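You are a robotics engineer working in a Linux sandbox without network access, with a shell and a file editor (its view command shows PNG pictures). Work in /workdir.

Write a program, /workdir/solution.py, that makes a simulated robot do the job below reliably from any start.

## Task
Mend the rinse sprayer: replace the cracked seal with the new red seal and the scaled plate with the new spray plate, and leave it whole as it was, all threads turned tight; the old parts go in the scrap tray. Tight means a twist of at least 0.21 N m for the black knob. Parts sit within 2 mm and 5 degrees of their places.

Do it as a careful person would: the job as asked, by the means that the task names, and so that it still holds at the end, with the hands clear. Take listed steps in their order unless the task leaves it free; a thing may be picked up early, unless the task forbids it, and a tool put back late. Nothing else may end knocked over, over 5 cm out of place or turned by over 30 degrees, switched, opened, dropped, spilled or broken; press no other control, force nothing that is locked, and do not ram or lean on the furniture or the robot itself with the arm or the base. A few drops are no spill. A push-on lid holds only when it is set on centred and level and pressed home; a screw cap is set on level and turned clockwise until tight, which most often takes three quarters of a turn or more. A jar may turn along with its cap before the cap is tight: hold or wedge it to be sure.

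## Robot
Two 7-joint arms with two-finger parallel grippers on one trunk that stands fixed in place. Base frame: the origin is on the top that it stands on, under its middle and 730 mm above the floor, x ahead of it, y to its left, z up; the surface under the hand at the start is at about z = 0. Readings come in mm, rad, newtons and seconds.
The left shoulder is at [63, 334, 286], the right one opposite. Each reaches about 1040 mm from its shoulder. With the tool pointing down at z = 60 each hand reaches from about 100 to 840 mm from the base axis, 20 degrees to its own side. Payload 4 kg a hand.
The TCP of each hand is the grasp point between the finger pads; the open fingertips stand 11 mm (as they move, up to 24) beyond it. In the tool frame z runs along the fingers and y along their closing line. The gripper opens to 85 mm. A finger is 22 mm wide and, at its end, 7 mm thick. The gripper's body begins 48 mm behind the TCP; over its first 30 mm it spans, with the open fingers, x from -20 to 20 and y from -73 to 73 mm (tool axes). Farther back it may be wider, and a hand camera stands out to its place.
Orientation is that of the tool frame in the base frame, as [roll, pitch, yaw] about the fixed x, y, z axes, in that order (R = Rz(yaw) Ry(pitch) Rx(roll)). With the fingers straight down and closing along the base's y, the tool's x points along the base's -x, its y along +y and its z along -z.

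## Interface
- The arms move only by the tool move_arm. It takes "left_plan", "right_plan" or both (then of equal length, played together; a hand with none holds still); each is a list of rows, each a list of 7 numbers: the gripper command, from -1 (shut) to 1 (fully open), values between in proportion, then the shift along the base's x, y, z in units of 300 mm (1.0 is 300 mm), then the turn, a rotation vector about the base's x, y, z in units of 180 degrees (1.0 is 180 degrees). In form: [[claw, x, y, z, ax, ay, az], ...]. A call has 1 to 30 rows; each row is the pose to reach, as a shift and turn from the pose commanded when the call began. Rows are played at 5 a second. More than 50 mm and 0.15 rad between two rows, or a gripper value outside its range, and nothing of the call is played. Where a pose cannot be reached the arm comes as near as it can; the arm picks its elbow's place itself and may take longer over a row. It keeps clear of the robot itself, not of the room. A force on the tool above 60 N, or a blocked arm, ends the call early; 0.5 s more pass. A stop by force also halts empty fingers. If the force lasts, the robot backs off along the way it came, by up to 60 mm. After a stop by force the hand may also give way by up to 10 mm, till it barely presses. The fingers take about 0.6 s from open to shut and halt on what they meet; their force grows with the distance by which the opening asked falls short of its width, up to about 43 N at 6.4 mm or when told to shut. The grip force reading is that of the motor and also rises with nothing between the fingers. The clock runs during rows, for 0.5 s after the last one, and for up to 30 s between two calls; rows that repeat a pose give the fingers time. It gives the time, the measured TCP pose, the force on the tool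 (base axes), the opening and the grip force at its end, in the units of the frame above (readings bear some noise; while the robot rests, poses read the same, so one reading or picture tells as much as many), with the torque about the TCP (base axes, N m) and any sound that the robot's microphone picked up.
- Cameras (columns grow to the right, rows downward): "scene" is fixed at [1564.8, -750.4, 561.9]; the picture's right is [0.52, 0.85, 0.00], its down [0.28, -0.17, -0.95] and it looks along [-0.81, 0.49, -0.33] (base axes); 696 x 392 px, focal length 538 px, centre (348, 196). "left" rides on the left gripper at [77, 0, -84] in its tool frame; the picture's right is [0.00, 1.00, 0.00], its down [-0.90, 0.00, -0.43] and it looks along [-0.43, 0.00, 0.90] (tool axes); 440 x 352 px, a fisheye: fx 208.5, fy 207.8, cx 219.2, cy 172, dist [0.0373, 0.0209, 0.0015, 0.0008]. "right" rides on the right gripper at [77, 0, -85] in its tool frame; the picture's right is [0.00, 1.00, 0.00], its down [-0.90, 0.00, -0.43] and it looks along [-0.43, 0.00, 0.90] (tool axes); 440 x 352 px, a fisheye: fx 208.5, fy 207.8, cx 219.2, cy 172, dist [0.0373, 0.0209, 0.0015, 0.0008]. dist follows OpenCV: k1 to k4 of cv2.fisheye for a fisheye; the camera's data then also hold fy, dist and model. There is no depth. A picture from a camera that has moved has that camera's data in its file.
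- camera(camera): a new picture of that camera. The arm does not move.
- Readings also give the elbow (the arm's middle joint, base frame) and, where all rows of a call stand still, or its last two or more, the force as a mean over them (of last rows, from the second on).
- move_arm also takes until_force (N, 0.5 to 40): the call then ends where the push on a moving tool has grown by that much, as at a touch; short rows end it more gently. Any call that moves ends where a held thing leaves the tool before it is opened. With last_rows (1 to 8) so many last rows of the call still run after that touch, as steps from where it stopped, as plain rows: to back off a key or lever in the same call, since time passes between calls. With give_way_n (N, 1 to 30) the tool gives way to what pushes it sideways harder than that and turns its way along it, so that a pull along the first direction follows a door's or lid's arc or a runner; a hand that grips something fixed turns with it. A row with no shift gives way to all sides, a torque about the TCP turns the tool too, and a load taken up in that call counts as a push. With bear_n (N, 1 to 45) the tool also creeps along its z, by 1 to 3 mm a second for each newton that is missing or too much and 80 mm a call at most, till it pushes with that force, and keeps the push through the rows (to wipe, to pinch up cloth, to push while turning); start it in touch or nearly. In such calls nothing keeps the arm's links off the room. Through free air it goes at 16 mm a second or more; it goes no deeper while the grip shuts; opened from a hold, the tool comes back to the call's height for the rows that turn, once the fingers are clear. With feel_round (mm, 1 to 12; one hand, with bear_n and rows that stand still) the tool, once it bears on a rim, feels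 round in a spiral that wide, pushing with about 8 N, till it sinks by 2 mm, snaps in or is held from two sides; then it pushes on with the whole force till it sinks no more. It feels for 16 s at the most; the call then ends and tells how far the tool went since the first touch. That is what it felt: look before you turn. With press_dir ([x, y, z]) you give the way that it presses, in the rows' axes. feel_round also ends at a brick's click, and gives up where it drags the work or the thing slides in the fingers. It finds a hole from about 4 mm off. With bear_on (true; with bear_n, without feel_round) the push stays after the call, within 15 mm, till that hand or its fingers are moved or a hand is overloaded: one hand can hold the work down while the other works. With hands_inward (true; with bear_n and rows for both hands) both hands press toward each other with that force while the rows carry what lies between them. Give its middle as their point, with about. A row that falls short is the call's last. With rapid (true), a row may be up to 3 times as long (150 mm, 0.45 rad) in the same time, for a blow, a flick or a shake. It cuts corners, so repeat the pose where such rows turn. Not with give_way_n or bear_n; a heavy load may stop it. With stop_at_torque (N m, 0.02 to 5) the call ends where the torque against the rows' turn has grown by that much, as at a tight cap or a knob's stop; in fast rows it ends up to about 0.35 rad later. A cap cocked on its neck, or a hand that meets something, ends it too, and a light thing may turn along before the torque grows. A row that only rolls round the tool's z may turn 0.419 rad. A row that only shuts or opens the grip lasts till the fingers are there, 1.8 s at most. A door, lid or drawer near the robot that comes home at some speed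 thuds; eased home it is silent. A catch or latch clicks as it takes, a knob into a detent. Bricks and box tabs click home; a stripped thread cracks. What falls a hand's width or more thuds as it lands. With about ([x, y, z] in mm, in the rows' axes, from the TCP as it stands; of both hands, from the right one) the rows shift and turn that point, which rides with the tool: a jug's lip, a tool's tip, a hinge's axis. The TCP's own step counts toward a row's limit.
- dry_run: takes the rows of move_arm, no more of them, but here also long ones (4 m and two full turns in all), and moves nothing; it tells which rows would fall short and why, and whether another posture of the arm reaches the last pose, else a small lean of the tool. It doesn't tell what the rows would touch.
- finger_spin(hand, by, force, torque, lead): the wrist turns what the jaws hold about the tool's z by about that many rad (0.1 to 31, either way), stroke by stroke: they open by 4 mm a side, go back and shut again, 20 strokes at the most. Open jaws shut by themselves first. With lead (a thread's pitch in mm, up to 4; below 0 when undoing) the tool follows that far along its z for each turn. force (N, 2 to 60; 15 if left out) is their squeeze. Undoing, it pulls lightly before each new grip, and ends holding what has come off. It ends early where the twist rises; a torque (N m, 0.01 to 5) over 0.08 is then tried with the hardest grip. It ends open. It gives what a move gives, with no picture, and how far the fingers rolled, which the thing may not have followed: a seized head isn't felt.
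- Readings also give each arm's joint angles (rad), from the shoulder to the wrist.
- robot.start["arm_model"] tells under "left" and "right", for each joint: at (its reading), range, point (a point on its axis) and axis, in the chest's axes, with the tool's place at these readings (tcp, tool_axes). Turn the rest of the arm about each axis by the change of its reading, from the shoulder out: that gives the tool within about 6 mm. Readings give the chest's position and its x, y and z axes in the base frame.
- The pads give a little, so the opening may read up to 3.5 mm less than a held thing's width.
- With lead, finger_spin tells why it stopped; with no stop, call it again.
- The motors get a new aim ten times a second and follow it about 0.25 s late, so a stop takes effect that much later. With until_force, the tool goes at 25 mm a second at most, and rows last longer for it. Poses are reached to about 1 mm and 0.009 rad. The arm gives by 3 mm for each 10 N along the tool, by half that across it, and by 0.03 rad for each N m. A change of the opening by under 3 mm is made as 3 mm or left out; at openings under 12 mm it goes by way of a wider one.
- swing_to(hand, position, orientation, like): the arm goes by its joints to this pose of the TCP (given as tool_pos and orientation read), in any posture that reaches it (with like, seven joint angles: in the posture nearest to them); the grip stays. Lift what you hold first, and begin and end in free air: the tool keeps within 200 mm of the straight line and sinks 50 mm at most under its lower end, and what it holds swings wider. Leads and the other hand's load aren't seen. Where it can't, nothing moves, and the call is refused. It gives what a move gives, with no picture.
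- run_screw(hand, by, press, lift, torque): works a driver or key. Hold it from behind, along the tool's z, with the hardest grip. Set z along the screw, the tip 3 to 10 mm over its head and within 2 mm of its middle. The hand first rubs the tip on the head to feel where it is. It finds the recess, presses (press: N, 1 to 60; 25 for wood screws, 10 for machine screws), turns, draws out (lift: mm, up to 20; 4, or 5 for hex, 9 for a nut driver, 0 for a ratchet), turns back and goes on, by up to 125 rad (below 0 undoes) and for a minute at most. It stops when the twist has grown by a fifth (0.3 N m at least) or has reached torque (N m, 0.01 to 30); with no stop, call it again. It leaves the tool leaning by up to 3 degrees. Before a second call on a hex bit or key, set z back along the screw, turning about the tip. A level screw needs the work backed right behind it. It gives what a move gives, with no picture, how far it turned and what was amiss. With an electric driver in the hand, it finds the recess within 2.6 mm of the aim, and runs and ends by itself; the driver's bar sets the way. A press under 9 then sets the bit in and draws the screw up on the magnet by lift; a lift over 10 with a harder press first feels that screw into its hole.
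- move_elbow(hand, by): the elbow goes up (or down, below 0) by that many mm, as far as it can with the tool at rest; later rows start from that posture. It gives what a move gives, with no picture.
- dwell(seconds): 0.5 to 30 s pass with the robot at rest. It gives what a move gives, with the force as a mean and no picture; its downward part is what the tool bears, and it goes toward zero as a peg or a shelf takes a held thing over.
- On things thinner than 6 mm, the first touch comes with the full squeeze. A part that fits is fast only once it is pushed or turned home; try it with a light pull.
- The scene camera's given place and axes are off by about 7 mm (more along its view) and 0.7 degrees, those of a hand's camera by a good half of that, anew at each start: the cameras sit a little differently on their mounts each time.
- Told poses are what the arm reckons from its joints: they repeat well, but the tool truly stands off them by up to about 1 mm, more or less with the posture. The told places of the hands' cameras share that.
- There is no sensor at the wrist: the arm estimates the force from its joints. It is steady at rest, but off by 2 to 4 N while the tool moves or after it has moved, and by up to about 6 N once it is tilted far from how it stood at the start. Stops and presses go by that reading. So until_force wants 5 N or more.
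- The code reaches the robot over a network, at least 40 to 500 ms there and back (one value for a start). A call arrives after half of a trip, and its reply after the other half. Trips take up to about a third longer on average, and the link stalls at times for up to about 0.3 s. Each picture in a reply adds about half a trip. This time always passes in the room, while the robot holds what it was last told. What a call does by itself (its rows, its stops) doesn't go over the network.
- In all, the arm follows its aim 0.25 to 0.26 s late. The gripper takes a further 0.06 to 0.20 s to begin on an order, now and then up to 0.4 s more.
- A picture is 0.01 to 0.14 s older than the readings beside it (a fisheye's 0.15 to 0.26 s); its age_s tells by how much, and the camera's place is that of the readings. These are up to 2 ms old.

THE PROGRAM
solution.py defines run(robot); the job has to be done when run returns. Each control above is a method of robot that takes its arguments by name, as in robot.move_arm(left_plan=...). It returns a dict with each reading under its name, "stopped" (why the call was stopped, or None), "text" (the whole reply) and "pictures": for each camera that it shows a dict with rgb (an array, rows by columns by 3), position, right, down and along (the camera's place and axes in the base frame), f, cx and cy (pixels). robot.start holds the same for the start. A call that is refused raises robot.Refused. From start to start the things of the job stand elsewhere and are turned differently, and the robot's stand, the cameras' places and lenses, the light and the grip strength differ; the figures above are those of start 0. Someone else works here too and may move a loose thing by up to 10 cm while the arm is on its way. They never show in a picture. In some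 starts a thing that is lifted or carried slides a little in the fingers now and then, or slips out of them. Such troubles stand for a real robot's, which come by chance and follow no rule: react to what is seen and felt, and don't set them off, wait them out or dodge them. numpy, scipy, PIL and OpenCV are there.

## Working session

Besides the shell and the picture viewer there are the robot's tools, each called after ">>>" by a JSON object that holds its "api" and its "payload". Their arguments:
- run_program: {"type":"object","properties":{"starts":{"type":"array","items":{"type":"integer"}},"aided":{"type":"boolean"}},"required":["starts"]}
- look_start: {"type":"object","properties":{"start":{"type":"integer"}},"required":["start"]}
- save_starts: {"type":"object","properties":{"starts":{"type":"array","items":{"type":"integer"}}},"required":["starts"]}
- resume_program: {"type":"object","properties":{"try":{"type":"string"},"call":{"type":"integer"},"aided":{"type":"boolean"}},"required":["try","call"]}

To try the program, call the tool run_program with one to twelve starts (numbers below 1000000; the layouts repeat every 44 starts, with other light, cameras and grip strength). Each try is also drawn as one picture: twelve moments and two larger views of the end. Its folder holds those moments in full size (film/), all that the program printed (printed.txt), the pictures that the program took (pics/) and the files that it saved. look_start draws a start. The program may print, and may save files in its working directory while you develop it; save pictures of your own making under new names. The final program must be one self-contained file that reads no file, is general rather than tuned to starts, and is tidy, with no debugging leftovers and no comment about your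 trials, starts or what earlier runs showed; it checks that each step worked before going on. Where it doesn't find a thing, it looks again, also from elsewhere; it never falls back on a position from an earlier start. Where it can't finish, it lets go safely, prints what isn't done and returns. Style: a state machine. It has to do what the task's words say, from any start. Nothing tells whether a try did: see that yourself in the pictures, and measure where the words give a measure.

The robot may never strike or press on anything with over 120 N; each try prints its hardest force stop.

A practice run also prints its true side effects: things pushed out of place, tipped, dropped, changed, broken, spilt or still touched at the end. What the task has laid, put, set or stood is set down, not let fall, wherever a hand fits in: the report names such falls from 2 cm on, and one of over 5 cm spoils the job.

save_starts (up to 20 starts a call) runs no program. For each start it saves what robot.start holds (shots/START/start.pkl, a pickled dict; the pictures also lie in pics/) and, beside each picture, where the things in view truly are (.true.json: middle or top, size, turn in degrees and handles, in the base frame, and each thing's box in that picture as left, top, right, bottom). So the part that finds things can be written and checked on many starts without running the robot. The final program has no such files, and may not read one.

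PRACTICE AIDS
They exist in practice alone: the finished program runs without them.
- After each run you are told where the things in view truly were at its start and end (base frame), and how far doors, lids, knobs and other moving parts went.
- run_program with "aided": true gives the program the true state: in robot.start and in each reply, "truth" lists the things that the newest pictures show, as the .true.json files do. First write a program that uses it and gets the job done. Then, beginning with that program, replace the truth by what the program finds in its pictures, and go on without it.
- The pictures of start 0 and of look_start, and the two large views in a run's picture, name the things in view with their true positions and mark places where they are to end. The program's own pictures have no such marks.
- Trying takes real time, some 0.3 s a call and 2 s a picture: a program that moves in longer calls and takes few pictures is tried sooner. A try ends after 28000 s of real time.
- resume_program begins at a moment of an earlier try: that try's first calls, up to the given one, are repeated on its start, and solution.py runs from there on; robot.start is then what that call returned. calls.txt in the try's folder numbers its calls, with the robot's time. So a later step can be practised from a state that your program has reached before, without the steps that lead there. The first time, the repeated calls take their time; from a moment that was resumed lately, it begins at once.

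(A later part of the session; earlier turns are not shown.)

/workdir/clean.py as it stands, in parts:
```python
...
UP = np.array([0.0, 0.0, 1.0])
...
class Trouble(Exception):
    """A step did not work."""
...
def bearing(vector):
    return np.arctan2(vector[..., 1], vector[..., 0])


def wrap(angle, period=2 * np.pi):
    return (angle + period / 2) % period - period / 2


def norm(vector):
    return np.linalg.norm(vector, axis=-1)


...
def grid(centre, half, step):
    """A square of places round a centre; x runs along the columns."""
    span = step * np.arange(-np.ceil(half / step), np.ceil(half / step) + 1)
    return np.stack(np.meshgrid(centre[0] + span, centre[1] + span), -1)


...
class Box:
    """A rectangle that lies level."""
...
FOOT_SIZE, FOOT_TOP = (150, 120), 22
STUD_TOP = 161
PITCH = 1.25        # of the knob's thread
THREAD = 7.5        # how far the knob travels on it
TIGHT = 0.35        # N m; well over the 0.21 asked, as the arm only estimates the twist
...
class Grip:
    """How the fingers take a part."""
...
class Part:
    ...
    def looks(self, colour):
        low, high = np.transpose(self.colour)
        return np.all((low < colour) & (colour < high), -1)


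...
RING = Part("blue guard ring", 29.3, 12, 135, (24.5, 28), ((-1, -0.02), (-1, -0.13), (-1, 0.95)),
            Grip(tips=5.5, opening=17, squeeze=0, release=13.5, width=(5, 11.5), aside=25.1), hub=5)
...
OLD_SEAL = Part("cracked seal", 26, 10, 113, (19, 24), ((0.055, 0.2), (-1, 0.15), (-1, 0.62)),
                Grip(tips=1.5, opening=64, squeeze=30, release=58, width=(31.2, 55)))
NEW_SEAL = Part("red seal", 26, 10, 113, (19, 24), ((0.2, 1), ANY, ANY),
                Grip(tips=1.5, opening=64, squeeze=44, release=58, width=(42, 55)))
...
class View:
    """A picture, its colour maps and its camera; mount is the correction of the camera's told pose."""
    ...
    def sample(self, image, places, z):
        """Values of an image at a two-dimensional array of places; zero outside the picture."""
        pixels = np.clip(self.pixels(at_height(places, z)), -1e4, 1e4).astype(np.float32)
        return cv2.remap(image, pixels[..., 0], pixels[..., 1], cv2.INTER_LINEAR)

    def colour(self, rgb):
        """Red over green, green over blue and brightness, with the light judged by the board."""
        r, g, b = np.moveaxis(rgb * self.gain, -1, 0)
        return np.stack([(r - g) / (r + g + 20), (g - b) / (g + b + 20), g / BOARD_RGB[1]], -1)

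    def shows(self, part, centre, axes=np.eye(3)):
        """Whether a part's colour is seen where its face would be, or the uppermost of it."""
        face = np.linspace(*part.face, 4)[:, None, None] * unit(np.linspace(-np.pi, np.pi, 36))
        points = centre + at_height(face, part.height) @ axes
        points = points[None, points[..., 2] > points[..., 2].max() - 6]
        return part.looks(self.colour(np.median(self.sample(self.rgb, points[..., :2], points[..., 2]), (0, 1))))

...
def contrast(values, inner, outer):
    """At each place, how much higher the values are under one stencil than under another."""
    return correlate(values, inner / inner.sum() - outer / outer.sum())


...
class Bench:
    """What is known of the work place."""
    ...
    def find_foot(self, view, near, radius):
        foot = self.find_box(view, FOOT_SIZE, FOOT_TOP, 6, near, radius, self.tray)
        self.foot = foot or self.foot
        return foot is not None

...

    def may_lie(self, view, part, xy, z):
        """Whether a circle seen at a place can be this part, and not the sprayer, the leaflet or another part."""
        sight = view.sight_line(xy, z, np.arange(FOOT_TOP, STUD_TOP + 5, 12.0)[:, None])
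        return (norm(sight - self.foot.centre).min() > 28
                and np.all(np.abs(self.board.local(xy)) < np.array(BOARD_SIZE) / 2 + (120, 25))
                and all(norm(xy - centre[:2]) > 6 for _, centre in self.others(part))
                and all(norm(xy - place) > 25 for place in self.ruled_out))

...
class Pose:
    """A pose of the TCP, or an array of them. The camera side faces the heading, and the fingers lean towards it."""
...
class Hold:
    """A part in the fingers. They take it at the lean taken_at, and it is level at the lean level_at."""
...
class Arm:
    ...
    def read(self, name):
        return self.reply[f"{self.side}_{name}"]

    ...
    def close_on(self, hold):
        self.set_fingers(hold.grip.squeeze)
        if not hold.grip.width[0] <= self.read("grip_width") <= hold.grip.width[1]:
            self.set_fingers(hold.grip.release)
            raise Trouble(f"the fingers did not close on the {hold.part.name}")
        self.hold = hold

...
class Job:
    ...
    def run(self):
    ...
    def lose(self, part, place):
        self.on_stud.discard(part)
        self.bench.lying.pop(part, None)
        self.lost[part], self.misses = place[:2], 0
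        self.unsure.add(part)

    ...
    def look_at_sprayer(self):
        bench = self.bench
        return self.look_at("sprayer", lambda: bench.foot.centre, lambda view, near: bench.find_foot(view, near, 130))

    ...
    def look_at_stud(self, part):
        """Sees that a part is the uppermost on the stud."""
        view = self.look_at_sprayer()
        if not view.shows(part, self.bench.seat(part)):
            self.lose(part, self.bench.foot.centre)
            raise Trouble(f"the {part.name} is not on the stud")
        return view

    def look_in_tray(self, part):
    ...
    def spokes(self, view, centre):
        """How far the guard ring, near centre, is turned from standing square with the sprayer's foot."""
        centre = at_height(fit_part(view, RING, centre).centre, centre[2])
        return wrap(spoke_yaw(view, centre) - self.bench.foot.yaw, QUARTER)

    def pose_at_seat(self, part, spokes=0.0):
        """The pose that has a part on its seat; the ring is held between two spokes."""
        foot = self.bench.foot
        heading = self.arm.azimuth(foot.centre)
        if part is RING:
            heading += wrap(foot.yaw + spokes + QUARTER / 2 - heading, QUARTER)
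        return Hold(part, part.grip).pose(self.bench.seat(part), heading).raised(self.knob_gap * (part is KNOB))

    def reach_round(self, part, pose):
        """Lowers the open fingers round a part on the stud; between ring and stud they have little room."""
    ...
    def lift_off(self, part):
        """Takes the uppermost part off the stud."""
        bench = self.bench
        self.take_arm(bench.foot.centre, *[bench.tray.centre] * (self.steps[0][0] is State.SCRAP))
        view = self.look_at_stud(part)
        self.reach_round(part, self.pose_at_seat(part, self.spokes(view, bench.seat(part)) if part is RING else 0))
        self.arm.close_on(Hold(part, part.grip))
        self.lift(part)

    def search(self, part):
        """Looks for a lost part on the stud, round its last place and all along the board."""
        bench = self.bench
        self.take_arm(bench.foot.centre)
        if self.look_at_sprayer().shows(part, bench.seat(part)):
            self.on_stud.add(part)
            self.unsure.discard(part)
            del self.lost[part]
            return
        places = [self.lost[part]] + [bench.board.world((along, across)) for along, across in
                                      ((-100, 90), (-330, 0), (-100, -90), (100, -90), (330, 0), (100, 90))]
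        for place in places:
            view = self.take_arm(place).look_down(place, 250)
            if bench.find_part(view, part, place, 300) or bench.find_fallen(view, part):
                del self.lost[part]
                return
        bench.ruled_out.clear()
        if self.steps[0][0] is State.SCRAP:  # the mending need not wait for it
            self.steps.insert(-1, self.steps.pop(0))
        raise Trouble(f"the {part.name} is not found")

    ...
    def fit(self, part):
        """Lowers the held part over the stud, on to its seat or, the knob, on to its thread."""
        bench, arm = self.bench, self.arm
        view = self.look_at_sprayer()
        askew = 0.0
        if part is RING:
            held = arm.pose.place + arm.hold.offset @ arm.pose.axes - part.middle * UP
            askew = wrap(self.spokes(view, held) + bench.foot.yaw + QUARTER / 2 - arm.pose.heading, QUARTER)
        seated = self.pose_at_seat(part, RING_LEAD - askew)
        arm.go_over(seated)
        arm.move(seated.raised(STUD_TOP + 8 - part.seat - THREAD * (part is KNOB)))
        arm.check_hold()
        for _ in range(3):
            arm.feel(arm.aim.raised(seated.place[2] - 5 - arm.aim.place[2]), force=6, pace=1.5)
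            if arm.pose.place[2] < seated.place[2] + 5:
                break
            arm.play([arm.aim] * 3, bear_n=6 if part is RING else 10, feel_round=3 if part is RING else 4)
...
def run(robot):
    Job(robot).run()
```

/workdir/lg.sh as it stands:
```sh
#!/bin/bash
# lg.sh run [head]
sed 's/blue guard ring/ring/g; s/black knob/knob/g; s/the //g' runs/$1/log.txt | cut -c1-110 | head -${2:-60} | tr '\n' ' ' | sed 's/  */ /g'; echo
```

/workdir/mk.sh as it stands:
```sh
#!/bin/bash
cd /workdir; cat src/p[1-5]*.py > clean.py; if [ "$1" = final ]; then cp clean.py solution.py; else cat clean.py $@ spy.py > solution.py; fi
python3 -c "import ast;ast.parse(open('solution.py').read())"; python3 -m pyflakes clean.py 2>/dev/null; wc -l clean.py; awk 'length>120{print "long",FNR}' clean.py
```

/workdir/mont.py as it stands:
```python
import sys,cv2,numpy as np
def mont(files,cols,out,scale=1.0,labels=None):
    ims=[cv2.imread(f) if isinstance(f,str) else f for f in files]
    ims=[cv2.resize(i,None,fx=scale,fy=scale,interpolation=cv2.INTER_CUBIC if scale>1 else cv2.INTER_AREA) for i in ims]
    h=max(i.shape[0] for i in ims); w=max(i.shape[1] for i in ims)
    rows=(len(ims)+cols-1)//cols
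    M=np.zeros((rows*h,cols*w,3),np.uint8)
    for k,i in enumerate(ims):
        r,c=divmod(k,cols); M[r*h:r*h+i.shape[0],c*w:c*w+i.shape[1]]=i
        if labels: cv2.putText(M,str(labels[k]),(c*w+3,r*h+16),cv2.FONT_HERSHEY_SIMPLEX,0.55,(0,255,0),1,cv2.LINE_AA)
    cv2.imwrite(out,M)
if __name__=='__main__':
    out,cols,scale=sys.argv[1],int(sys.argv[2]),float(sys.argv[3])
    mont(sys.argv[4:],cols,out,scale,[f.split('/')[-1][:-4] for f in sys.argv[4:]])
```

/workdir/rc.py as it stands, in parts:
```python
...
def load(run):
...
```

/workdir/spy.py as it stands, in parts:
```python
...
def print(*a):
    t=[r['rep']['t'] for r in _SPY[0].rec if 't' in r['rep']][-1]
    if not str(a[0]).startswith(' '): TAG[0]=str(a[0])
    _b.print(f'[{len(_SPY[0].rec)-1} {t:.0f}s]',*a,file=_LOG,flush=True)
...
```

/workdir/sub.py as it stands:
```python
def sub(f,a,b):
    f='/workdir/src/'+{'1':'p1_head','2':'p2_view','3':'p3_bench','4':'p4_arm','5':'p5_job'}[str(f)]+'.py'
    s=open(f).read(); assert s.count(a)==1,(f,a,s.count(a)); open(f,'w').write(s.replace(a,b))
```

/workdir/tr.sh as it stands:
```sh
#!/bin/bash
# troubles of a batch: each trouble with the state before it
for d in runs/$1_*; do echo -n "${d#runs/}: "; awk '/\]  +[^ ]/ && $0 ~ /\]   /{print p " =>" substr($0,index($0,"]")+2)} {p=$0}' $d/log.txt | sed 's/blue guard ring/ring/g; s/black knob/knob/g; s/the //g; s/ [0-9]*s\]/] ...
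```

View /workdir/v/a.png

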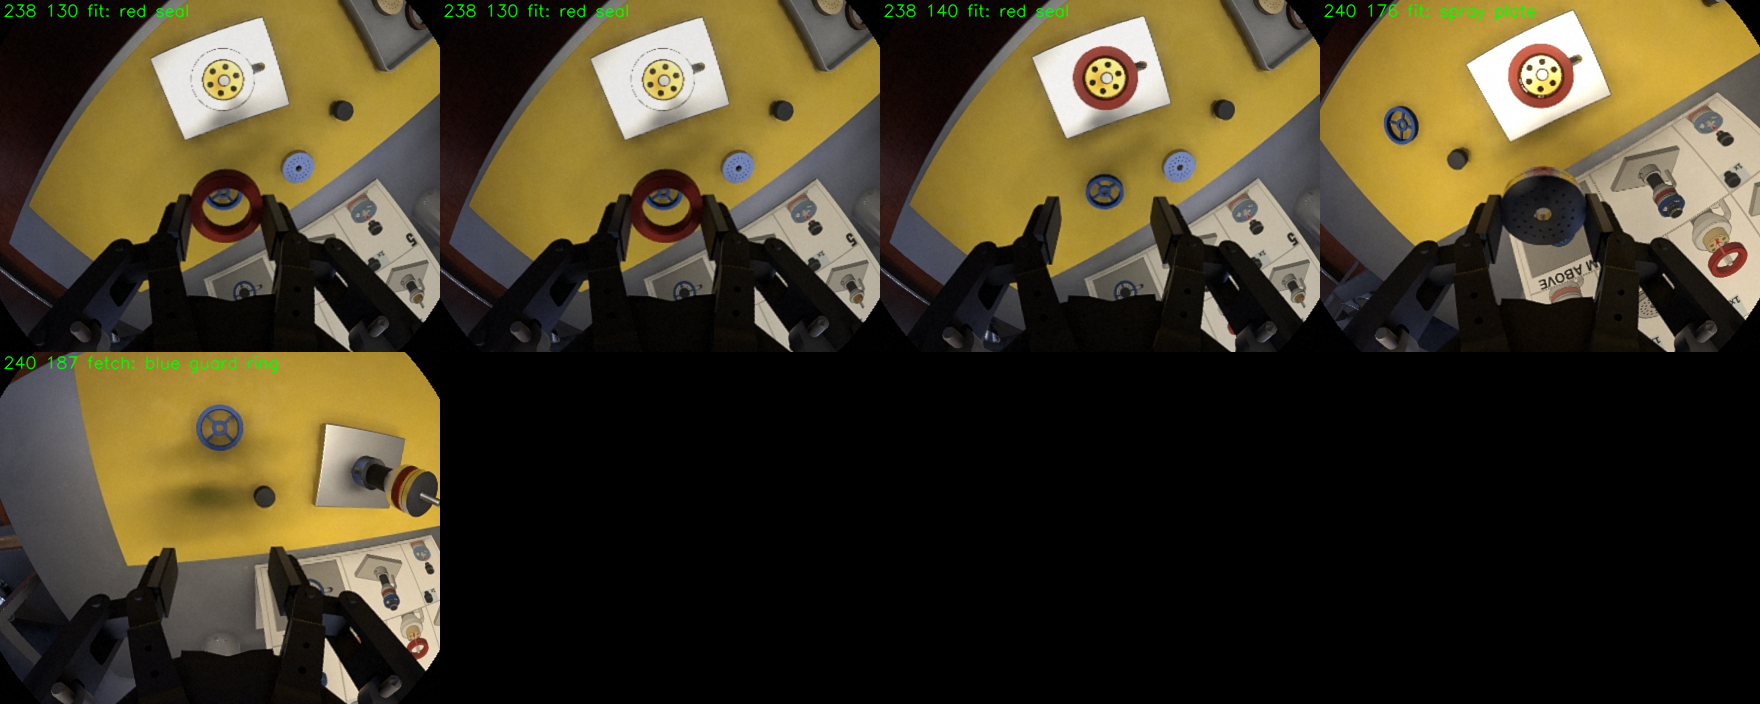

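>>> {"api": "run_program", "payload": {"starts": [244,245,246,247,248,249,250,251,252,253,254,255]}}

```text
start 244: the program ran to its end; ended at 884 s after 242 calls; force stops 0; side effects: none; picture: runs/020_start244/film.png
truly, at the start (base frame, mm): rinse sprayer middle [598.0, -157.0, 85.0], turned 3.0 degrees; red seal middle [824.0, -251.0, 13.0], turned 36.0 degrees; spray plate middle [772.0, -349.0, 14.0], turned -160.0 degrees; blue guard ring middle [598.0, -157.0, 141.0], turned 3.0 degrees; black knob middle [598.0, -157.0, 152.0], turned 3.0 degrees; cracked seal middle [598.0, -157.0, 118.0], turned 3.0 degrees; scaled plate middle [598.0, -157.0, 129.0], turned 3.0 degrees; scrap tray top [333.0, -197.0, 12.0], turned 0.0 degrees; sprayer leaflet middle [609.0, 138.0, 133.0], turned 13.0 degrees; scrap tray middle [333.0, -197.0, 21.0], turned 0.0 degrees; yellow prep board middle [633.0, -197.0, 4.0], turned 0.0 degrees
truly, at the end (base frame, mm): rinse sprayer middle [598.0, -157.0, 85.0], turned 3.0 degrees; red seal middle [597.0, -157.0, 118.0], turned 33.0 degrees; spray plate middle [597.0, -157.0, 129.0], turned -140.0 degrees; blue guard ring middle [597.0, -157.0, 141.0], turned 3.0 degrees; black knob middle [598.0, -157.0, 152.0], turned -53.0 degrees; cracked seal middle [351.0, -225.0, 17.0], turned 77.0 degrees; scaled plate middle [345.0, -172.0, 18.0], turned 78.0 degrees; scrap tray top [333.0, -197.0, 12.0], turned 0.0 degrees
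[242 884s] The sprayer is mended.

start 245: the program ran to its end; ended at 860 s after 214 calls; force stops 0; side effects: none; picture: runs/020_start245/film.png
truly, at the start (base frame, mm): rinse sprayer middle [489.0, 77.0, 85.0], turned 96.0 degrees; red seal middle [605.0, 244.0, 13.0], turned -174.0 degrees; spray plate middle [506.0, 213.0, 14.0], turned 10.0 degrees; blue guard ring middle [489.0, 77.0, 141.0], turned 96.0 degrees; black knob middle [489.0, 77.0, 152.0], turned 96.0 degrees; cracked seal middle [489.0, 77.0, 118.0], turned 96.0 degrees; scaled plate middle [489.0, 77.0, 129.0], turned 96.0 degrees; scrap tray top [495.0, -275.0, 12.0], turned 90.0 degrees; yellow prep board middle [495.0, 25.0, 4.0], turned 90.0 degrees; sprayer leaflet middle [181.0, -3.0, 133.0], turned 87.0 degrees; scrap tray middle [495.0, -275.0, 21.0], turned 90.0 degrees
truly, at the end (base frame, mm): rinse sprayer middle [489.0, 77.0, 85.0], turned 96.0 degrees; red seal middle [489.0, 77.0, 118.0], turned 165.0 degrees; spray plate middle [488.0, 77.0, 129.0], turned 30.0 degrees; blue guard ring middle [489.0, 77.0, 141.0], turned 96.0 degrees; black knob middle [489.0, 77.0, 152.0], turned -147.0 degrees; cracked seal middle [489.0, -233.0, 17.0], turned -15.0 degrees; scaled plate middle [519.0, -286.0, 18.0], turned 58.0 degrees; scrap tray top [495.0, -275.0, 12.0], turned 90.0 degrees
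[214 860s] The sprayer is mended.

start 246: the program ran to its end; ended at 844 s after 213 calls; force stops 0; side effects: none; picture: runs/020_start246/film.png
truly, at the start (base frame, mm): rinse sprayer middle [441.0, -71.0, 85.0], turned 78.0 degrees; red seal middle [575.0, 117.0, 13.0], turned -62.0 degrees; spray plate middle [569.0, 208.0, 14.0], turned 41.0 degrees; blue guard ring middle [441.0, -71.0, 141.0], turned 78.0 degrees; black knob middle [441.0, -71.0, 152.0], turned 78.0 degrees; cracked seal middle [441.0, -71.0, 118.0], turned 78.0 degrees; scaled plate middle [441.0, -71.0, 129.0], turned 78.0 degrees; scrap tray top [500.0, -290.0, 12.0], turned 90.0 degrees; scrap tray middle [500.0, -290.0, 21.0], turned 90.0 degrees; sprayer leaflet middle [173.0, -25.0, 133.0], turned 87.0 degrees; yellow prep board middle [500.0, 10.0, 4.0], turned 90.0 degrees
truly, at the end (base frame, mm): rinse sprayer middle [441.0, -71.0, 85.0], turned 78.0 degrees; red seal middle [441.0, -72.0, 118.0], turned -77.0 degrees; spray plate middle [441.0, -71.0, 129.0], turned 7.0 degrees; blue guard ring middle [441.0, -71.0, 141.0], turned 77.0 degrees; black knob middle [441.0, -71.0, 152.0], turned -170.0 degrees; cracked seal middle [495.0, -249.0, 17.0], turned -17.0 degrees; scaled plate middle [524.0, -303.0, 18.0], turned 47.0 degrees; scrap tray top [500.0, -290.0, 12.0], turned 90.0 degrees
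[213 844s] The sprayer is mended.

start 247: the program ran to its end; ended at 860 s after 220 calls; force stops 0; side effects: none; picture: runs/020_start247/film.png
truly, at the start (base frame, mm): rinse sprayer middle [602.0, 126.0, 85.0], turned 161.0 degrees; red seal middle [369.0, 316.0, 13.0], turned 113.0 degrees; spray plate middle [321.0, 184.0, 14.0], turned -116.0 degrees; blue guard ring middle [602.0, 126.0, 141.0], turned 161.0 degrees; black knob middle [602.0, 126.0, 152.0], turned 161.0 degrees; cracked seal middle [602.0, 126.0, 118.0], turned 161.0 degrees; scaled plate middle [602.0, 126.0, 129.0], turned 161.0 degrees; scrap tray top [890.0, 200.0, 12.0], turned 180.0 degrees; sprayer leaflet middle [659.0, -123.0, 133.0], turned 173.0 degrees; yellow prep board middle [590.0, 200.0, 4.0], turned 180.0 degrees
truly, at the end (base frame, mm): rinse sprayer middle [602.0, 126.0, 85.0], turned 161.0 degrees; red seal middle [603.0, 126.0, 118.0], turned 99.0 degrees; spray plate middle [601.0, 126.0, 129.0], turned -108.0 degrees; blue guard ring middle [602.0, 126.0, 141.0], turned 161.0 degrees; black knob middle [602.0, 126.0, 152.0], turned 99.0 degrees; cracked seal middle [916.0, 204.0, 17.0], turned 173.0 degrees; scaled plate middle [845.0, 183.0, 18.0], turned 152.0 degrees; scrap tray top [890.0, 200.0, 12.0], turned 180.0 degrees
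[220 860s] The sprayer is mended.

start 248: the program ran to its end; ended at 862 s after 215 calls; force stops 0; side effects: none; picture: runs/020_start248/film.png
truly, at the start (base frame, mm): rinse sprayer middle [504.0, -54.0, 85.0], turned 107.0 degrees; red seal middle [591.0, 169.0, 13.0], turned -89.0 degrees; spray plate middle [441.0, 179.0, 14.0], turned 147.0 degrees; blue guard ring middle [504.0, -54.0, 141.0], turned 107.0 degrees; black knob middle [504.0, -54.0, 152.0], turned 107.0 degrees; cracked seal middle [504.0, -54.0, 118.0], turned 107.0 degrees; scaled plate middle [504.0, -54.0, 129.0], turned 107.0 degrees; scrap tray top [489.0, -360.0, 12.0], turned 89.0 degrees; sprayer leaflet middle [178.0, -29.0, 133.0], turned 92.0 degrees; yellow prep board middle [492.0, -60.0, 4.0], turned 89.0 degrees
truly, at the end (base frame, mm): rinse sprayer middle [504.0, -54.0, 85.0], turned 107.0 degrees; red seal middle [505.0, -54.0, 118.0], turned -109.0 degrees; spray plate middle [505.0, -54.0, 129.0], turned 127.0 degrees; blue guard ring middle [504.0, -54.0, 141.0], turned 105.0 degrees; black knob middle [504.0, -54.0, 152.0], turned -126.0 degrees; cracked seal middle [471.0, -323.0, 17.0], turned 76.0 degrees; scaled plate middle [513.0, -371.0, 18.0], turned 70.0 degrees; scrap tray top [489.0, -360.0, 12.0], turned 89.0 degrees; scrap tray middle [489.0, -360.0, 21.0], turned 89.0 degrees
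truly, parts that move: brown carton back bottom flap turns from 90 (shut) to 0 (open) degrees: 0 at the start, 0 to 0 on the way, 0 at the end; brown carton right bottom flap turns from 90 (shut) to 0 (open) degrees: -0 at the start, -0 to -0 on the way, -0 at the end; brown carton left bottom flap turns from 90 (shut) to 0 (open) degrees: 0 at the start, 0 to 0 on the way, 0 at the end; brown carton front bottom flap turns from 90 (shut) to 0 (open) degrees: 0 at the start, 0 to 0 on the way, 0 at the end
[215 862s] The sprayer is mended.

start 249: the program ran to its end; ended at 854 s after 226 calls; force stops 0; side effects: none; picture: runs/020_start249/film.png
truly, at the start (base frame, mm): rinse sprayer middle [428.0, 73.0, 85.0], turned 50.0 degrees; red seal middle [583.0, 103.0, 13.0], turned -127.0 degrees; spray plate middle [500.0, 240.0, 14.0], turned 59.0 degrees; blue guard ring middle [428.0, 73.0, 141.0], turned 50.0 degrees; black knob middle [428.0, 73.0, 152.0], turned 50.0 degrees; cracked seal middle [428.0, 73.0, 118.0], turned 50.0 degrees; scaled plate middle [428.0, 73.0, 129.0], turned 50.0 degrees; scrap tray top [282.0, -133.0, 12.0], turned 45.0 degrees; sprayer leaflet middle [233.0, 262.0, 133.0], turned 44.0 degrees; scrap tray middle [282.0, -133.0, 21.0], turned 45.0 degrees
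truly, at the end (base frame, mm): rinse sprayer middle [428.0, 73.0, 85.0], turned 50.0 degrees; red seal middle [429.0, 73.0, 118.0], turned -154.0 degrees; spray plate middle [428.0, 74.0, 129.0], turned 35.0 degrees; blue guard ring middle [429.0, 74.0, 141.0], turned 49.0 degrees; black knob middle [428.0, 73.0, 152.0], turned -171.0 degrees; cracked seal middle [265.0, -106.0, 17.0], turned 138.0 degrees; scaled plate middle [320.0, -127.0, 18.0], turned -14.0 degrees; scrap tray top [282.0, -133.0, 12.0], turned 45.0 degrees; sprayer leaflet middle [233.0, 262.0, 133.0], turned 44.0 degrees
[226 854s] The sprayer is mended.

start 250: the program ran to its end; ended at 813 s after 217 calls; force stops 0; side effects: none; picture: runs/020_start250/film.png
truly, at the start (base frame, mm): rinse sprayer middle [620.0, 254.0, 85.0], turned -135.0 degrees; red seal middle [313.0, 269.0, 13.0], turned -98.0 degrees; spray plate middle [375.0, 149.0, 14.0], turned 6.0 degrees; blue guard ring middle [620.0, 254.0, 141.0], turned -135.0 degrees; black knob middle [620.0, 254.0, 152.0], turned -135.0 degrees; cracked seal middle [620.0, 254.0, 118.0], turned -135.0 degrees; scaled plate middle [620.0, 254.0, 129.0], turned -135.0 degrees; scrap tray top [890.0, 200.0, 12.0], turned -180.0 degrees; sprayer leaflet middle [620.0, -137.0, 133.0], turned 172.0 degrees; yellow prep board middle [590.0, 200.0, 4.0], turned -180.0 degrees
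truly, at the end (base frame, mm): rinse sprayer middle [620.0, 254.0, 85.0], turned -135.0 degrees; red seal middle [620.0, 254.0, 118.0], turned -97.0 degrees; spray plate middle [621.0, 254.0, 129.0], turned 26.0 degrees; blue guard ring middle [620.0, 255.0, 141.0], turned -135.0 degrees; black knob middle [620.0, 254.0, 152.0], turned 171.0 degrees; cracked seal middle [914.0, 206.0, 17.0], turned -132.0 degrees; scaled plate middle [849.0, 182.0, 18.0], turned -154.0 degrees; scrap tray top [890.0, 200.0, 12.0], turned 180.0 degrees
truly, parts that move: brown carton back bottom flap turns from 90 (shut) to 0 (open) degrees: 0 at the start, 0 to 0 on the way, 0 at the end; brown carton front bottom flap turns from 90 (shut) to 0 (open) degrees: 0 at the start, 0 to 0 on the way, 0 at the end; brown carton left bottom flap turns from 90 (shut) to 0 (open) degrees: 0 at the start, 0 to 0 on the way, 0 at the end
[217 813s] The sprayer is mended.

start 251: the program ran to its end; ended at 892 s after 215 calls; force stops 0; side effects: none; picture: runs/020_start251/film.png
truly, at the start (base frame, mm): rinse sprayer middle [414.0, 1.0, 85.0], turned 102.0 degrees; red seal middle [610.0, 65.0, 13.0], turned 176.0 degrees; spray plate middle [514.0, 189.0, 14.0], turned 173.0 degrees; blue guard ring middle [414.0, 1.0, 141.0], turned 102.0 degrees; black knob middle [414.0, 1.0, 152.0], turned 102.0 degrees; cracked seal middle [414.0, 1.0, 118.0], turned 102.0 degrees; scaled plate middle [414.0, 1.0, 129.0], turned 102.0 degrees; scrap tray top [489.0, -277.0, 12.0], turned 90.0 degrees; scrap tray middle [489.0, -277.0, 21.0], turned 90.0 degrees; sprayer leaflet middle [183.0, -46.0, 133.0], turned 94.0 degrees; yellow prep board middle [490.0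, 23.0, 4.0], turned 90.0 degrees
truly, at the end (base frame, mm): rinse sprayer middle [414.0, 1.0, 85.0], turned 102.0 degrees; red seal middle [415.0, 1.0, 118.0], turned 159.0 degrees; spray plate middle [414.0, 2.0, 129.0], turned 146.0 degrees; blue guard ring middle [414.0, 2.0, 141.0], turned 102.0 degrees; black knob middle [414.0, 1.0, 152.0], turned -138.0 degrees; cracked seal middle [484.0, -236.0, 17.0], turned -9.0 degrees; scaled plate middle [513.0, -289.0, 18.0], turned 64.0 degrees; scrap tray top [490.0, -277.0, 12.0], turned 90.0 degrees
truly, parts that move: brown carton back wall turns from 90 (shut) to 0 (open) degrees: 178 at the start, 178 to 178 on the way, 178 at the end; brown carton back bottom flap turns from 90 (shut) to 0 (open) degrees: 0 at the start, 0 to 0 on the way, 0 at the end; brown carton left wall turns from 90 (shut) to 0 (open) degrees: 2 at the start, 2 to 2 on the way, 2 at the end; brown carton front bottom flap turns from 90 (shut) to 0 (open) degrees: 0 at the start, 0 to 0 on the way, 0 at the end; brown carton right bottom flap turns from 90 (shut) to 0 (open) degrees: -0 at the start, -0 to -0 on the way, -0 at the end; brown carton left bottom flap turns from 90 (shut) to 0 (open) degrees: 0 at the start, 0 to 0 on the way, 0 at the end
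[215 892s] The sprayer is mended.

start 252: the program ran to its end; ended at 1150 s after 385 calls; force stops 0; side effects: none; picture: runs/020_start252/film.png
truly, at the start (base frame, mm): rinse sprayer middle [449.0, 35.0, 85.0], turned 15.0 degrees; red seal middle [716.0, 152.0, 13.0], turned -56.0 degrees; spray plate middle [585.0, 124.0, 14.0], turned -108.0 degrees; blue guard ring middle [449.0, 35.0, 141.0], turned 15.0 degrees; black knob middle [449.0, 35.0, 152.0], turned 15.0 degrees; cracked seal middle [449.0, 35.0, 118.0], turned 15.0 degrees; scaled plate middle [449.0, 35.0, 129.0], turned 15.0 degrees; scrap tray top [283.0, -127.0, 12.0], turned 45.0 degrees; sprayer leaflet middle [237.0, 259.0, 133.0], turned 50.0 degrees; yellow prep board middle [496.0, 85.0, 4.0], turned 45.0 degrees
truly, at the end (base frame, mm): rinse sprayer middle [449.0, 35.0, 85.0], turned 15.0 degrees; red seal middle [442.0, 39.0, 130.0], turned -74.0 degrees; spray plate middle [585.0, 124.0, 14.0], turned -108.0 degrees; blue guard ring middle [444.0, 162.0, 14.0], turned 8.0 degrees; black knob middle [459.0, -93.0, 21.0], turned 180.0 degrees; cracked seal middle [450.0, 35.0, 118.0], turned 19.0 degrees; scaled plate middle [308.0, -134.0, 18.0], turned -72.0 degrees; scrap tray top [283.0, -127.0, 12.0], turned 45.0 degrees; yellow prep board middle [496.0, 85.0, 4.0], turned 45.0 degrees; scrap tray middle [283.0, -127.0, 21.0], turned 45.0 degrees; sprayer leaflet middle [237.0, 259.0, 133.0], turned 50.0 degrees; brown carton left bottom flap middle [428.0, -32.0, -213.0], turned to 0.0 degrees (shut 90.0, open 0.0); brown carton front bottom flap middle [455.0, -10.0, -220.0], turned to 0.0 degrees (shut 90.0, open 0.0); brown carton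 back bottom flap middle [575.0, 110.0, -210.0], turned to 0.0 degrees (shut 90.0, open 0.0); teal prep board middle [453.0, 127.0, -226.0], turned 45.0 degrees
truly, parts that move: brown carton left bottom flap turns from 90 (shut) to 0 (open) degrees: 0 at the start, 0 to 0 on the way, 0 at the end; brown carton front bottom flap turns from 90 (shut) to 0 (open) degrees: 0 at the start, 0 to 0 on the way, 0 at the end; brown carton back bottom flap turns from 90 (shut) to 0 (open) degrees: 0 at the start, 0 to 0 on the way, 0 at the end; brown carton right bottom flap turns from 90 (shut) to 0 (open) degrees: -0 at the start, -0 to -0 on the way, -0 at the end
[385 1150s]  ABORT too many troubles

start 253: the program ran to its end; ended at 822 s after 212 calls; force stops 0; side effects: none; picture: runs/020_start253/film.png
truly, at the start (base frame, mm): rinse sprayer middle [609.0, -131.0, 85.0], turned 6.0 degrees; red seal middle [769.0, -309.0, 13.0], turned 178.0 degrees; spray plate middle [738.0, -169.0, 14.0], turned -19.0 degrees; blue guard ring middle [609.0, -131.0, 141.0], turned 6.0 degrees; black knob middle [609.0, -131.0, 152.0], turned 6.0 degrees; cracked seal middle [609.0, -131.0, 118.0], turned 6.0 degrees; scaled plate middle [609.0, -131.0, 129.0], turned 6.0 degrees; scrap tray top [335.0, -195.0, 12.0], turned 0.0 degrees; sprayer leaflet middle [536.0, 133.0, 133.0], turned 8.0 degrees; scrap tray middle [335.0, -195.0, 21.0], turned 0.0 degrees
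truly, at the end (base frame, mm): rinse sprayer middle [609.0, -131.0, 85.0], turned 6.0 degrees; red seal middle [609.0, -132.0, 118.0], turned -161.0 degrees; spray plate middle [609.0, -132.0, 129.0], turned -13.0 degrees; blue guard ring middle [609.0, -132.0, 141.0], turned 6.0 degrees; black knob middle [609.0, -131.0, 152.0], turned -51.0 degrees; cracked seal middle [376.0, -200.0, 17.0], turned 0.0 degrees; scaled plate middle [325.0, -171.0, 18.0], turned 72.0 degrees; scrap tray top [335.0, -195.0, 12.0], turned 0.0 degrees
truly, parts that move: brown carton left wall turns from 90 (shut) to 0 (open) degrees: 2 at the start, 2 to 2 on the way, 2 at the end; brown carton left bottom flap turns from 90 (shut) to 0 (open) degrees: 0 at the start, 0 to 0 on the way, 0 at the end; brown carton front bottom flap turns from 90 (shut) to 0 (open) degrees: 0 at the start, 0 to 0 on the way, 0 at the end; brown carton back bottom flap turns from 90 (shut) to 0 (open) degrees: 0 at the start, 0 to 0 on the way, 0 at the end; brown carton back wall turns from 90 (shut) to 0 (open) degrees: 178 at the start, 178 to 178 on the way, 178 at the end; brown carton right bottom flap turns from 90 (shut) to 0 (open) degrees: -0 at the start, -0 to -0 on the way, -0 at the end
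[212 822s] The sprayer is mended.

start 254: the program ran to its end; ended at 838 s after 212 calls; force stops 0; side effects: none; picture: runs/020_start254/film.png
truly, at the start (base frame, mm): rinse sprayer middle [473.0, -45.0, 85.0], turned 89.0 degrees; red seal middle [635.0, 162.0, 13.0], turned 148.0 degrees; spray plate middle [419.0, 120.0, 14.0], turned -51.0 degrees; blue guard ring middle [473.0, -45.0, 141.0], turned 89.0 degrees; black knob middle [473.0, -45.0, 152.0], turned 89.0 degrees; cracked seal middle [473.0, -45.0, 118.0], turned 89.0 degrees; scaled plate middle [473.0, -45.0, 129.0], turned 89.0 degrees; scrap tray top [500.0, -290.0, 12.0], turned 90.0 degrees; scrap tray middle [500.0, -290.0, 21.0], turned 90.0 degrees; sprayer leaflet middle [176.0, -21.0, 133.0], turned 85.0 degrees; yellow prep board middle [500.0, 10.0, 4.0], turned 90.0 degrees
truly, at the end (base frame, mm): rinse sprayer middle [473.0, -45.0, 85.0], turned 89.0 degrees; red seal middle [473.0, -45.0, 118.0], turned 122.0 degrees; spray plate middle [473.0, -45.0, 129.0], turned -63.0 degrees; blue guard ring middle [473.0, -45.0, 141.0], turned 90.0 degrees; black knob middle [473.0, -45.0, 152.0], turned -145.0 degrees; cracked seal middle [476.0, -259.0, 17.0], turned 65.0 degrees; scaled plate middle [524.0, -301.0, 18.0], turned 58.0 degrees; scrap tray top [500.0, -290.0, 12.0], turned 90.0 degrees
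truly, parts that move: brown carton front bottom flap turns from 90 (shut) to 0 (open) degrees: 0 at the start, 0 to 0 on the way, 0 at the end
[212 838s] The sprayer is mended.

start 255: the program ran to its end; ended at 834 s after 213 calls; force stops 0; side effects: none; picture: runs/020_start255/film.png
truly, at the start (base frame, mm): rinse sprayer middle [515.0, -52.0, 85.0], turned 66.0 degrees; red seal middle [625.0, 99.0, 13.0], turned -154.0 degrees; spray plate middle [656.0, 236.0, 14.0], turned -163.0 degrees; blue guard ring middle [515.0, -52.0, 141.0], turned 66.0 degrees; black knob middle [515.0, -52.0, 152.0], turned 66.0 degrees; cracked seal middle [515.0, -52.0, 118.0], turned 66.0 degrees; scaled plate middle [515.0, -52.0, 129.0], turned 66.0 degrees; scrap tray top [500.0, -290.0, 12.0], turned 90.0 degrees; scrap tray middle [500.0, -290.0, 21.0], turned 90.0 degrees; yellow prep board middle [500.0, 10.0, 4.0], turned 90.0 degrees; sprayer leaflet middle [177.0, 20.0, 133.0], turned 86.0 degrees
truly, at the end (base frame, mm): rinse sprayer middle [516.0, -52.0, 85.0], turned 66.0 degrees; red seal middle [515.0, -52.0, 118.0], turned -173.0 degrees; spray plate middle [515.0, -52.0, 129.0], turned 168.0 degrees; blue guard ring middle [516.0, -52.0, 141.0], turned 66.0 degrees; black knob middle [516.0, -52.0, 152.0], turned -175.0 degrees; cracked seal middle [494.0, -246.0, 17.0], turned -28.0 degrees; scaled plate middle [524.0, -301.0, 18.0], turned 35.0 degrees; scrap tray top [500.0, -290.0, 12.0], turned 90.0 degrees
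truly, parts that move: brown carton back bottom flap turns from 90 (shut) to 0 (open) degrees: 0 at the start, 0 to 0 on the way, 0 at the end; brown carton front bottom flap turns from 90 (shut) to 0 (open) degrees: 0 at the start, 0 to 0 on the way, 0 at the end; brown carton left bottom flap turns from 90 (shut) to 0 (open) degrees: 0 at the start, 0 to 0 on the way, 0 at the end; brown carton right bottom flap turns from 90 (shut) to 0 (open) degrees: -0 at the start, -0 to -0 on the way, -0 at the end
[213 834s] The sprayer is mended.
```

```bash
cd /workdir && ./tr.sh 020 4; ./lg.sh 020_start252 75
```

```text
020_start244: [120] fetch: red seal => fingers met something above red seal;
020_start245: 
020_start246: 
020_start247: [102] fetch: red seal => red seal is not in fingers;
020_start248: 
020_start249: [118] fetch: red seal => red seal is not between fingers;
020_start250: 
020_start251: 
020_start252: [97] lift off: cracked seal => cracked seal is not in fingers;[109] lift off: cracked seal => cracked seal is not in fingers;[122] lift off: cracked seal => cracked seal is not in fingers;[133] search: cracked seal => cracked seal is not found;
020_start253: 
020_start254: 
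020_start255: 
[0 0s] survey [6 26s] calibrate [33 88s] unscrew: knob [49 328s] set aside: knob [61 358s] lift off: ring [68 374s] set aside: ring [79 396s] lift off: scaled plate [86 416s] scrap: scaled plate [97 446s] lift off: cracked seal [105 469s] cracked seal is not in fingers [107 472s] search: cracked seal [109 473s] lift off: cracked seal [117 492s] cracked seal is not in fingers [120 496s] search: cracked seal [122 498s] lift off: cracked seal [130 515s] cracked seal is not in fingers [133 520s] search: cracked seal [155 567s] cracked seal is not found [155 567s] fetch: red seal [160 580s] fingers met something above red seal [162 584s] fetch: red seal [173 604s] set aside: red seal [184 628s] fetch: red seal [193 646s] fit: red seal [203 713s] red seal does not go on stud [204 716s] set aside: red seal [208 725s] red seal is not in fingers [211 730s] search: red seal [219 750s] examine: red seal [227 768s] fetch: red seal [236 789s] fit: red seal [247 852s] red seal does not go on stud [249 856s] red seal is not in fingers [249 856s] set aside: red seal [254 866s] red seal is not in fingers [258 873s] search: red seal [262 883s] lift off: red seal [270 904s] red seal is not in fingers [273 908s] search: red seal [275 910s] lift off: red seal [279 921s] fingers met something above red seal [280 922s] lift off: red seal [282 924s] red seal is not on stud [282 924s] search: red seal [286 929s] examine: red seal [294 949s] red seal is not where it seemed to be [294 949s] search: red seal [296 956s] lift off: red seal [298 959s] red seal is not on stud [298 959s] search: red seal [300 961s] lift off: red seal [304 972s] fingers met something above red seal [305 973s] lift off: red seal [309 983s] fingers met something above red seal [310 985s] lift off: red seal [312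 987s] red seal is not on stud [312 987s] search: red seal [316 992s] examine: red seal [324 1012s] red seal is not where it seemed to be [324 1012s] search: red seal [326 1019s] lift off: red seal [330 1030s] fingers met something above red seal [331 1031s] lift off: red seal [335 1041s] fingers met something above red seal [336 1043s] lift off: red seal [338 1045s] red seal is not on stud [338 1045s] search: red seal [360 1093s] red seal is not found [360 1093s] search: red seal [366 1105s] examine: red seal [374 1125s] red seal is not where it seemed to be [374 1125s] search: red seal [376 1133s] lift off: red seal [378 1135s] red seal is not on stud [378 1135s] search: red seal 
```

```bash
cd /workdir && python3 rr.py 020_start252 100 135 | cut -c1-135 | grep -v camera; python3 rr.py pics 4 020_start252:99,109,122,135
```

```text
100 move_a r n4 t452 p[449.7,36,204.4] F[-0.5,-1.9,-0.1] w64.3 g0.1 
101 move_a r n23 until=8 t458 p[450.8,35.6,138] F[0.2,-1.8,0.3] w64.3 g0.0 
103 move_a r n2 t460 p[450.8,35.6,138.3] F[0.2,-2,0.4] w50.4 g46.8 
104 move_a r n27 until=14 t467 p[450.6,36.2,205.9] F[0,-0.7,-0.2] w28.3 g0.0 row 27 (right hand): the held thing left the tool; the com
105 move_a r n1 t469 p[450.6,36.2,205.9] F[0,-0.7,-0.2] w31.2 g0.0 
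106 move_a r n1 t470 p[450.6,36.2,205.9] F[0,-0.7,-0.2] w31.2 g0.1 
107 move_a r n2 t472 p[450.6,36.2,205.9] F[0.1,-0.7,-0.2] w58.3 g0.0 
108 move_a r n4 t473 p[394.2,-16.8,204.6] F[-0.2,-1.1,-0.7] w58.3 g0.1 
110 move_a r n3 t476 p[394.2,-16.8,204.5] F[0,-0.9,-0.8] w58.3 g0.1 
112 move_a r n4 t478 p[449.7,36.9,205.2] F[-0.8,-1.6,-1.9] w64.3 g0.1 
113 move_a r n23 until=8 t484 p[450.5,36.6,137.9] F[-0.3,-1.1,0.8] w64.3 g0.1 
115 move_a r n2 t486 p[449,38.5,140.1] F[-2.4,1.2,2.8] w49.9 g46.7 
116 move_a r n27 until=14 t491 p[449.9,36.2,181.3] F[-0.7,-1.2,-0.7] w30.5 g0.0 row 18 (right hand): the held thing left the tool; the 
117 move_a r n1 t492 p[450.1,36.1,181.3] F[-0.3,-1.5,-0.7] w30.5 g0.6 
118 move_a r n1 t493 p[450.1,36.1,181.3] F[-0.2,-1.5,-0.7] w30.5 g0.5 
119 move_a r n2 t495 p[450,36.1,181.3] F[-0.7,-1.1,-0.8] w58.3 g0.0 
120 move_a r n3 t496 p[449.9,35.8,205.2] F[-0.1,-0.6,-0.6] w58.3 g0.1 
121 move_a r n4 t498 p[393.7,-16.3,205.4] F[0.3,0.3,-0.3] w58.3 g0.0 
123 move_a r n3 t501 p[393.9,-16.1,205.4] F[0.2,0.4,-0.3] w58.3 g0.0 
125 move_a r n4 t503 p[450.4,36.4,204.4] F[-0.7,-1.8,-0.4] w64.3 g0.2 
126 move_a r n23 until=8 t509 p[450.4,36.4,137.3] F[-0.7,-1.1,-0.6] w64.3 g0.0 
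128 move_a r n2 t512 p[452.1,38.2,147.8] F[-1.4,-2.1,14.1] w31.7 g17.1 
129 move_a r n27 until=14 t514 p[451.3,36.5,149.2] F[-0.6,-1.5,-0.8] w30.0 g0.1 row 4 (right hand): the held thing left the tool; the c
130 move_a r n1 t515 p[451.4,36.7,149.4] F[-0.6,-1.6,-1] w30.0 g0.1 
131 move_a r n1 t516 p[451.4,36.7,149.5] F[-0.5,-1.5,-0.9] w30.0 g0.0 
132 move_a r n2 t518 p[451.4,36.5,149] F[-0.4,-1.1,-0.5] w58.1 g0.0 
133 move_a r n3 t520 p[451.4,37.1,205.3] F[-1,-1.3,-0.6] w58.1 g0.1 
134 move_a r n4 t521 p[394,-16.4,205.4] F[-0.3,-0.8,-0.5] w58.1 g0.1 
```

View /workdir/v/a.png

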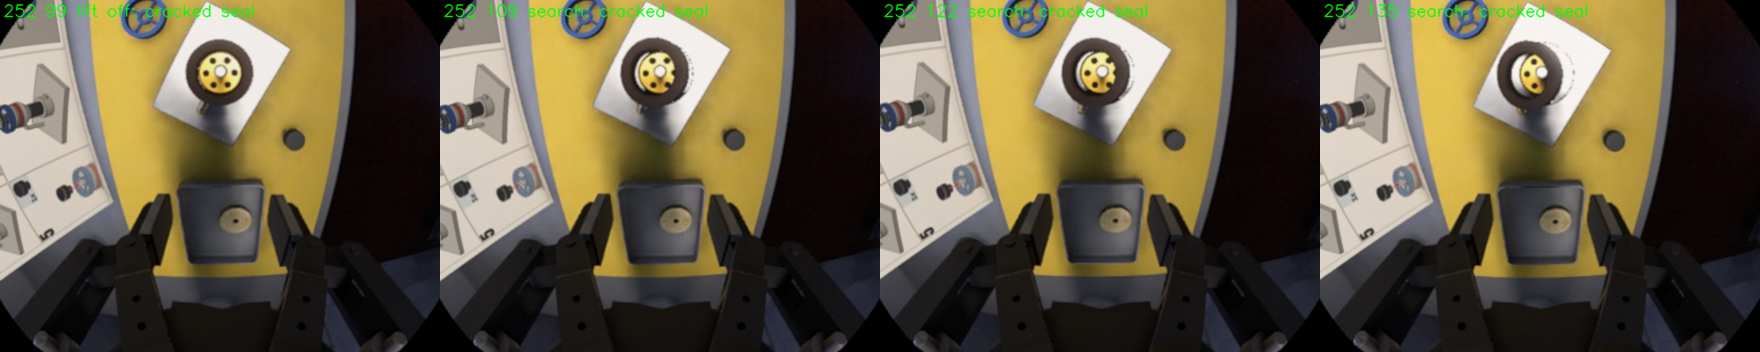

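```bash
cd /workdir && python3 - <<'E'
from sub import sub
sub(3,'''    def may_lie(self''','''    def find_on_stud(self, view, part):
        """How far off its seat the uppermost part on the stud lies, or None. A fallen seal may lie askew there."""
        seat, askew = self.seat(part), np.zeros(3)
        if part in (OLD_SEAL, NEW_SEAL):
            offsets, radii = grid((0, 0), 48, 1), norm(grid((0, 0), 31, 1))
            coloured = part.looks(view.colour(view.sample(view.rgb, seat[:2] + offsets, seat[2] + part.height)))
            wall = (radii > BOSS_RADIUS) & (radii < part.radius)
            score = contrast(coloured, wall, ~wall & (radii < 31)) * (norm(offsets) < BOSS_RADIUS)
            askew[:2] = offsets.reshape(-1, 2)[score.argmax()]
        return askew if norm(askew) < BOSS_RADIUS and view.shows(part, seat + askew) else None

    def may_lie(self''')
sub(1,'''STUD_TOP = 161
''','''STUD_TOP = 161
BOSS_RADIUS = 17    # the seal sits round it
''')
sub(1,'''Grip(tips=1.5, opening=64, squeeze=30''','''Grip(tips=0, opening=64, squeeze=30''')
sub(5,'''        """Sees that a part is the uppermost on the stud."""
        view = self.look_at_sprayer()
        if not view.shows(part, self.bench.seat(part)):
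            self.lose(part, self.bench.foot.centre)
            raise Trouble(f"the {part.name} is not on the stud")
        return view
''','''        """Sees that a part is the uppermost on the stud; returns how far it is shifted and turned from its seat."""
        bench, view = self.bench, self.look_at_sprayer()
        askew = bench.find_on_stud(view, part)
        if askew is None:
            self.lose(part, bench.foot.centre)
            raise Trouble(f"the {part.name} is not on the stud")
        return askew, self.spokes(view, bench.seat(part)) if part is RING else 0.0
''')
sub(5,'''        """Takes the uppermost part off the stud."""
''','''        """Takes the uppermost part off the stud; one that lies askew is taken by its level diameter."""
''')
sub(5,'''        view = self.look_at_stud(part)
        self.reach_round(part, self.pose_at_seat(part, self.spokes(view, bench.seat(part)) if part is RING else 0))
        self.arm.close_on(Hold(part, part.grip))
''','''        askew, spokes = self.look_at_stud(part)
        pose = self.pose_at_seat(part, spokes)
        if norm(askew) > 2.5:
            pose = Pose(pose.place + askew, pose.heading + wrap(bearing(askew) - pose.heading, np.pi))
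            self.unsure.add(part)
        self.reach_round(part, pose)
        self.arm.close_on(Hold(part, part.grip, sure=part not in self.unsure))
''')
sub(5,'''        if self.look_at_sprayer().shows(part, bench.seat(part)):
''','''        if bench.find_on_stud(self.look_at_sprayer(), part) is not None:
''')
sub(5,'''        view = self.look_at_stud(part)
        if part is RING and abs(self.spokes(view, bench.seat(part))) > np.radians(3):
            raise Trouble("the ring's spokes are not square with the foot")
''','''        askew, spokes = self.look_at_stud(part)
        if norm(askew) > 3.5 or abs(spokes) > np.radians(3):
            raise Trouble(f"the {part.name} does not sit true")
''')
sub(5,'''        askew = 0.0
        if part is RING:
            held = arm.pose.place + arm.hold.offset @ arm.pose.axes - part.middle * UP
            askew = wrap(''','''        turned = 0.0  # in the fingers
        if part is RING:
            held = arm.pose.place + arm.hold.offset @ arm.pose.axes - part.middle * UP
            turned = wrap(''')
sub(5,'''RING_LEAD - askew''','''RING_LEAD - turned''')
E
./mk.sh; cat > t_os.py <<'E'
exec(open('clean.py').read())
import glob,pickle,collections,sys
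res=collections.defaultdict(list)
for f in sorted(glob.glob('runs/019*/rec.pkl')+glob.glob('runs/020*/rec.pkl')):
    rec=pickle.load(open(f,'rb')); run=f.split('/')[1]; b=Bench(); b.board=Box(np.array([500.,0]),0,(3000,3000))
    for i,r in enumerate(rec):
        if r['name']!='camera' or not r['tag'].startswith(('lift off: cr','fit: red','search: cr','search: red','fit: spray','lift off: sc')): continue
        c=r['kw']['camera']; v=View(r['rep']['pictures'][c],rec[0]['mounts'][c])
        if not 280<v.place[2]<300 or not b.find_foot(v,v.place[:2],12): continue
        held=[q['rep'][c+'_gripper_force'] for q in rec[:i] if c+'_gripper_force' in q['rep']][-1]>1
        for p in (OLD_SEAL,NEW_SEAL):
            a=b.find_on_stud(v,p)
            if run.endswith('252'):
                if a is not None and i<300: print(i,p.name[:3],a[:2],end='; ')
            else: res[r['tag'][:13],held,p.name].append(-1 if a is None else round(norm(a),1))
print()
for k in sorted(res): print(k,dict(collections.Counter(res[k])))
E
python3 t_os.py | sed 's/np.float64//g; s/np.True_/T/; s/np.False_/F/'
```

```text
1429 clean.py
99 cra [-1.  0.]; 109 cra [-4.  3.]; 111 cra [-3.  3.]; 122 cra [-4.  3.]; 124 cra [-4.  3.]; 135 cra [-7.  5.]; 195 cra [-7.  6.]; 215 cra [-1.  0.]; 238 cra [0. 0.]; 262 red [-3.  3.]; 275 red [-6.  4.]; 284 cra [ 0. -1.]; 284 red [-7.  4.]; 296 red [-7.  4.]; 
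('fit: red seal', False, 'cracked seal') {-1: 20, (9.0): 1, (9.1): 1}
('fit: red seal', False, 'red seal') {(0.0): 20, (1.0): 2}
('fit: red seal', True, 'cracked seal') {-1: 22}
('fit: red seal', True, 'red seal') {-1: 22}
('fit: spray pl', False, 'cracked seal') {-1: 22}
('fit: spray pl', False, 'red seal') {-1: 22}
('fit: spray pl', True, 'cracked seal') {-1: 22}
('fit: spray pl', True, 'red seal') {(0.0): 17, (1.0): 5}
('lift off: cra', False, 'cracked seal') {(1.0): 16, (1.4): 2, (0.0): 4}
('lift off: cra', False, 'red seal') {-1: 22}
('lift off: sca', False, 'cracked seal') {-1: 24}
('lift off: sca', False, 'red seal') {-1: 24}
('search: crack', False, 'cracked seal') {-1: 1}
('search: crack', False, 'red seal') {-1: 1}
('search: red s', False, 'cracked seal') {-1: 2}
('search: red s', False, 'red seal') {-1: 2}
```

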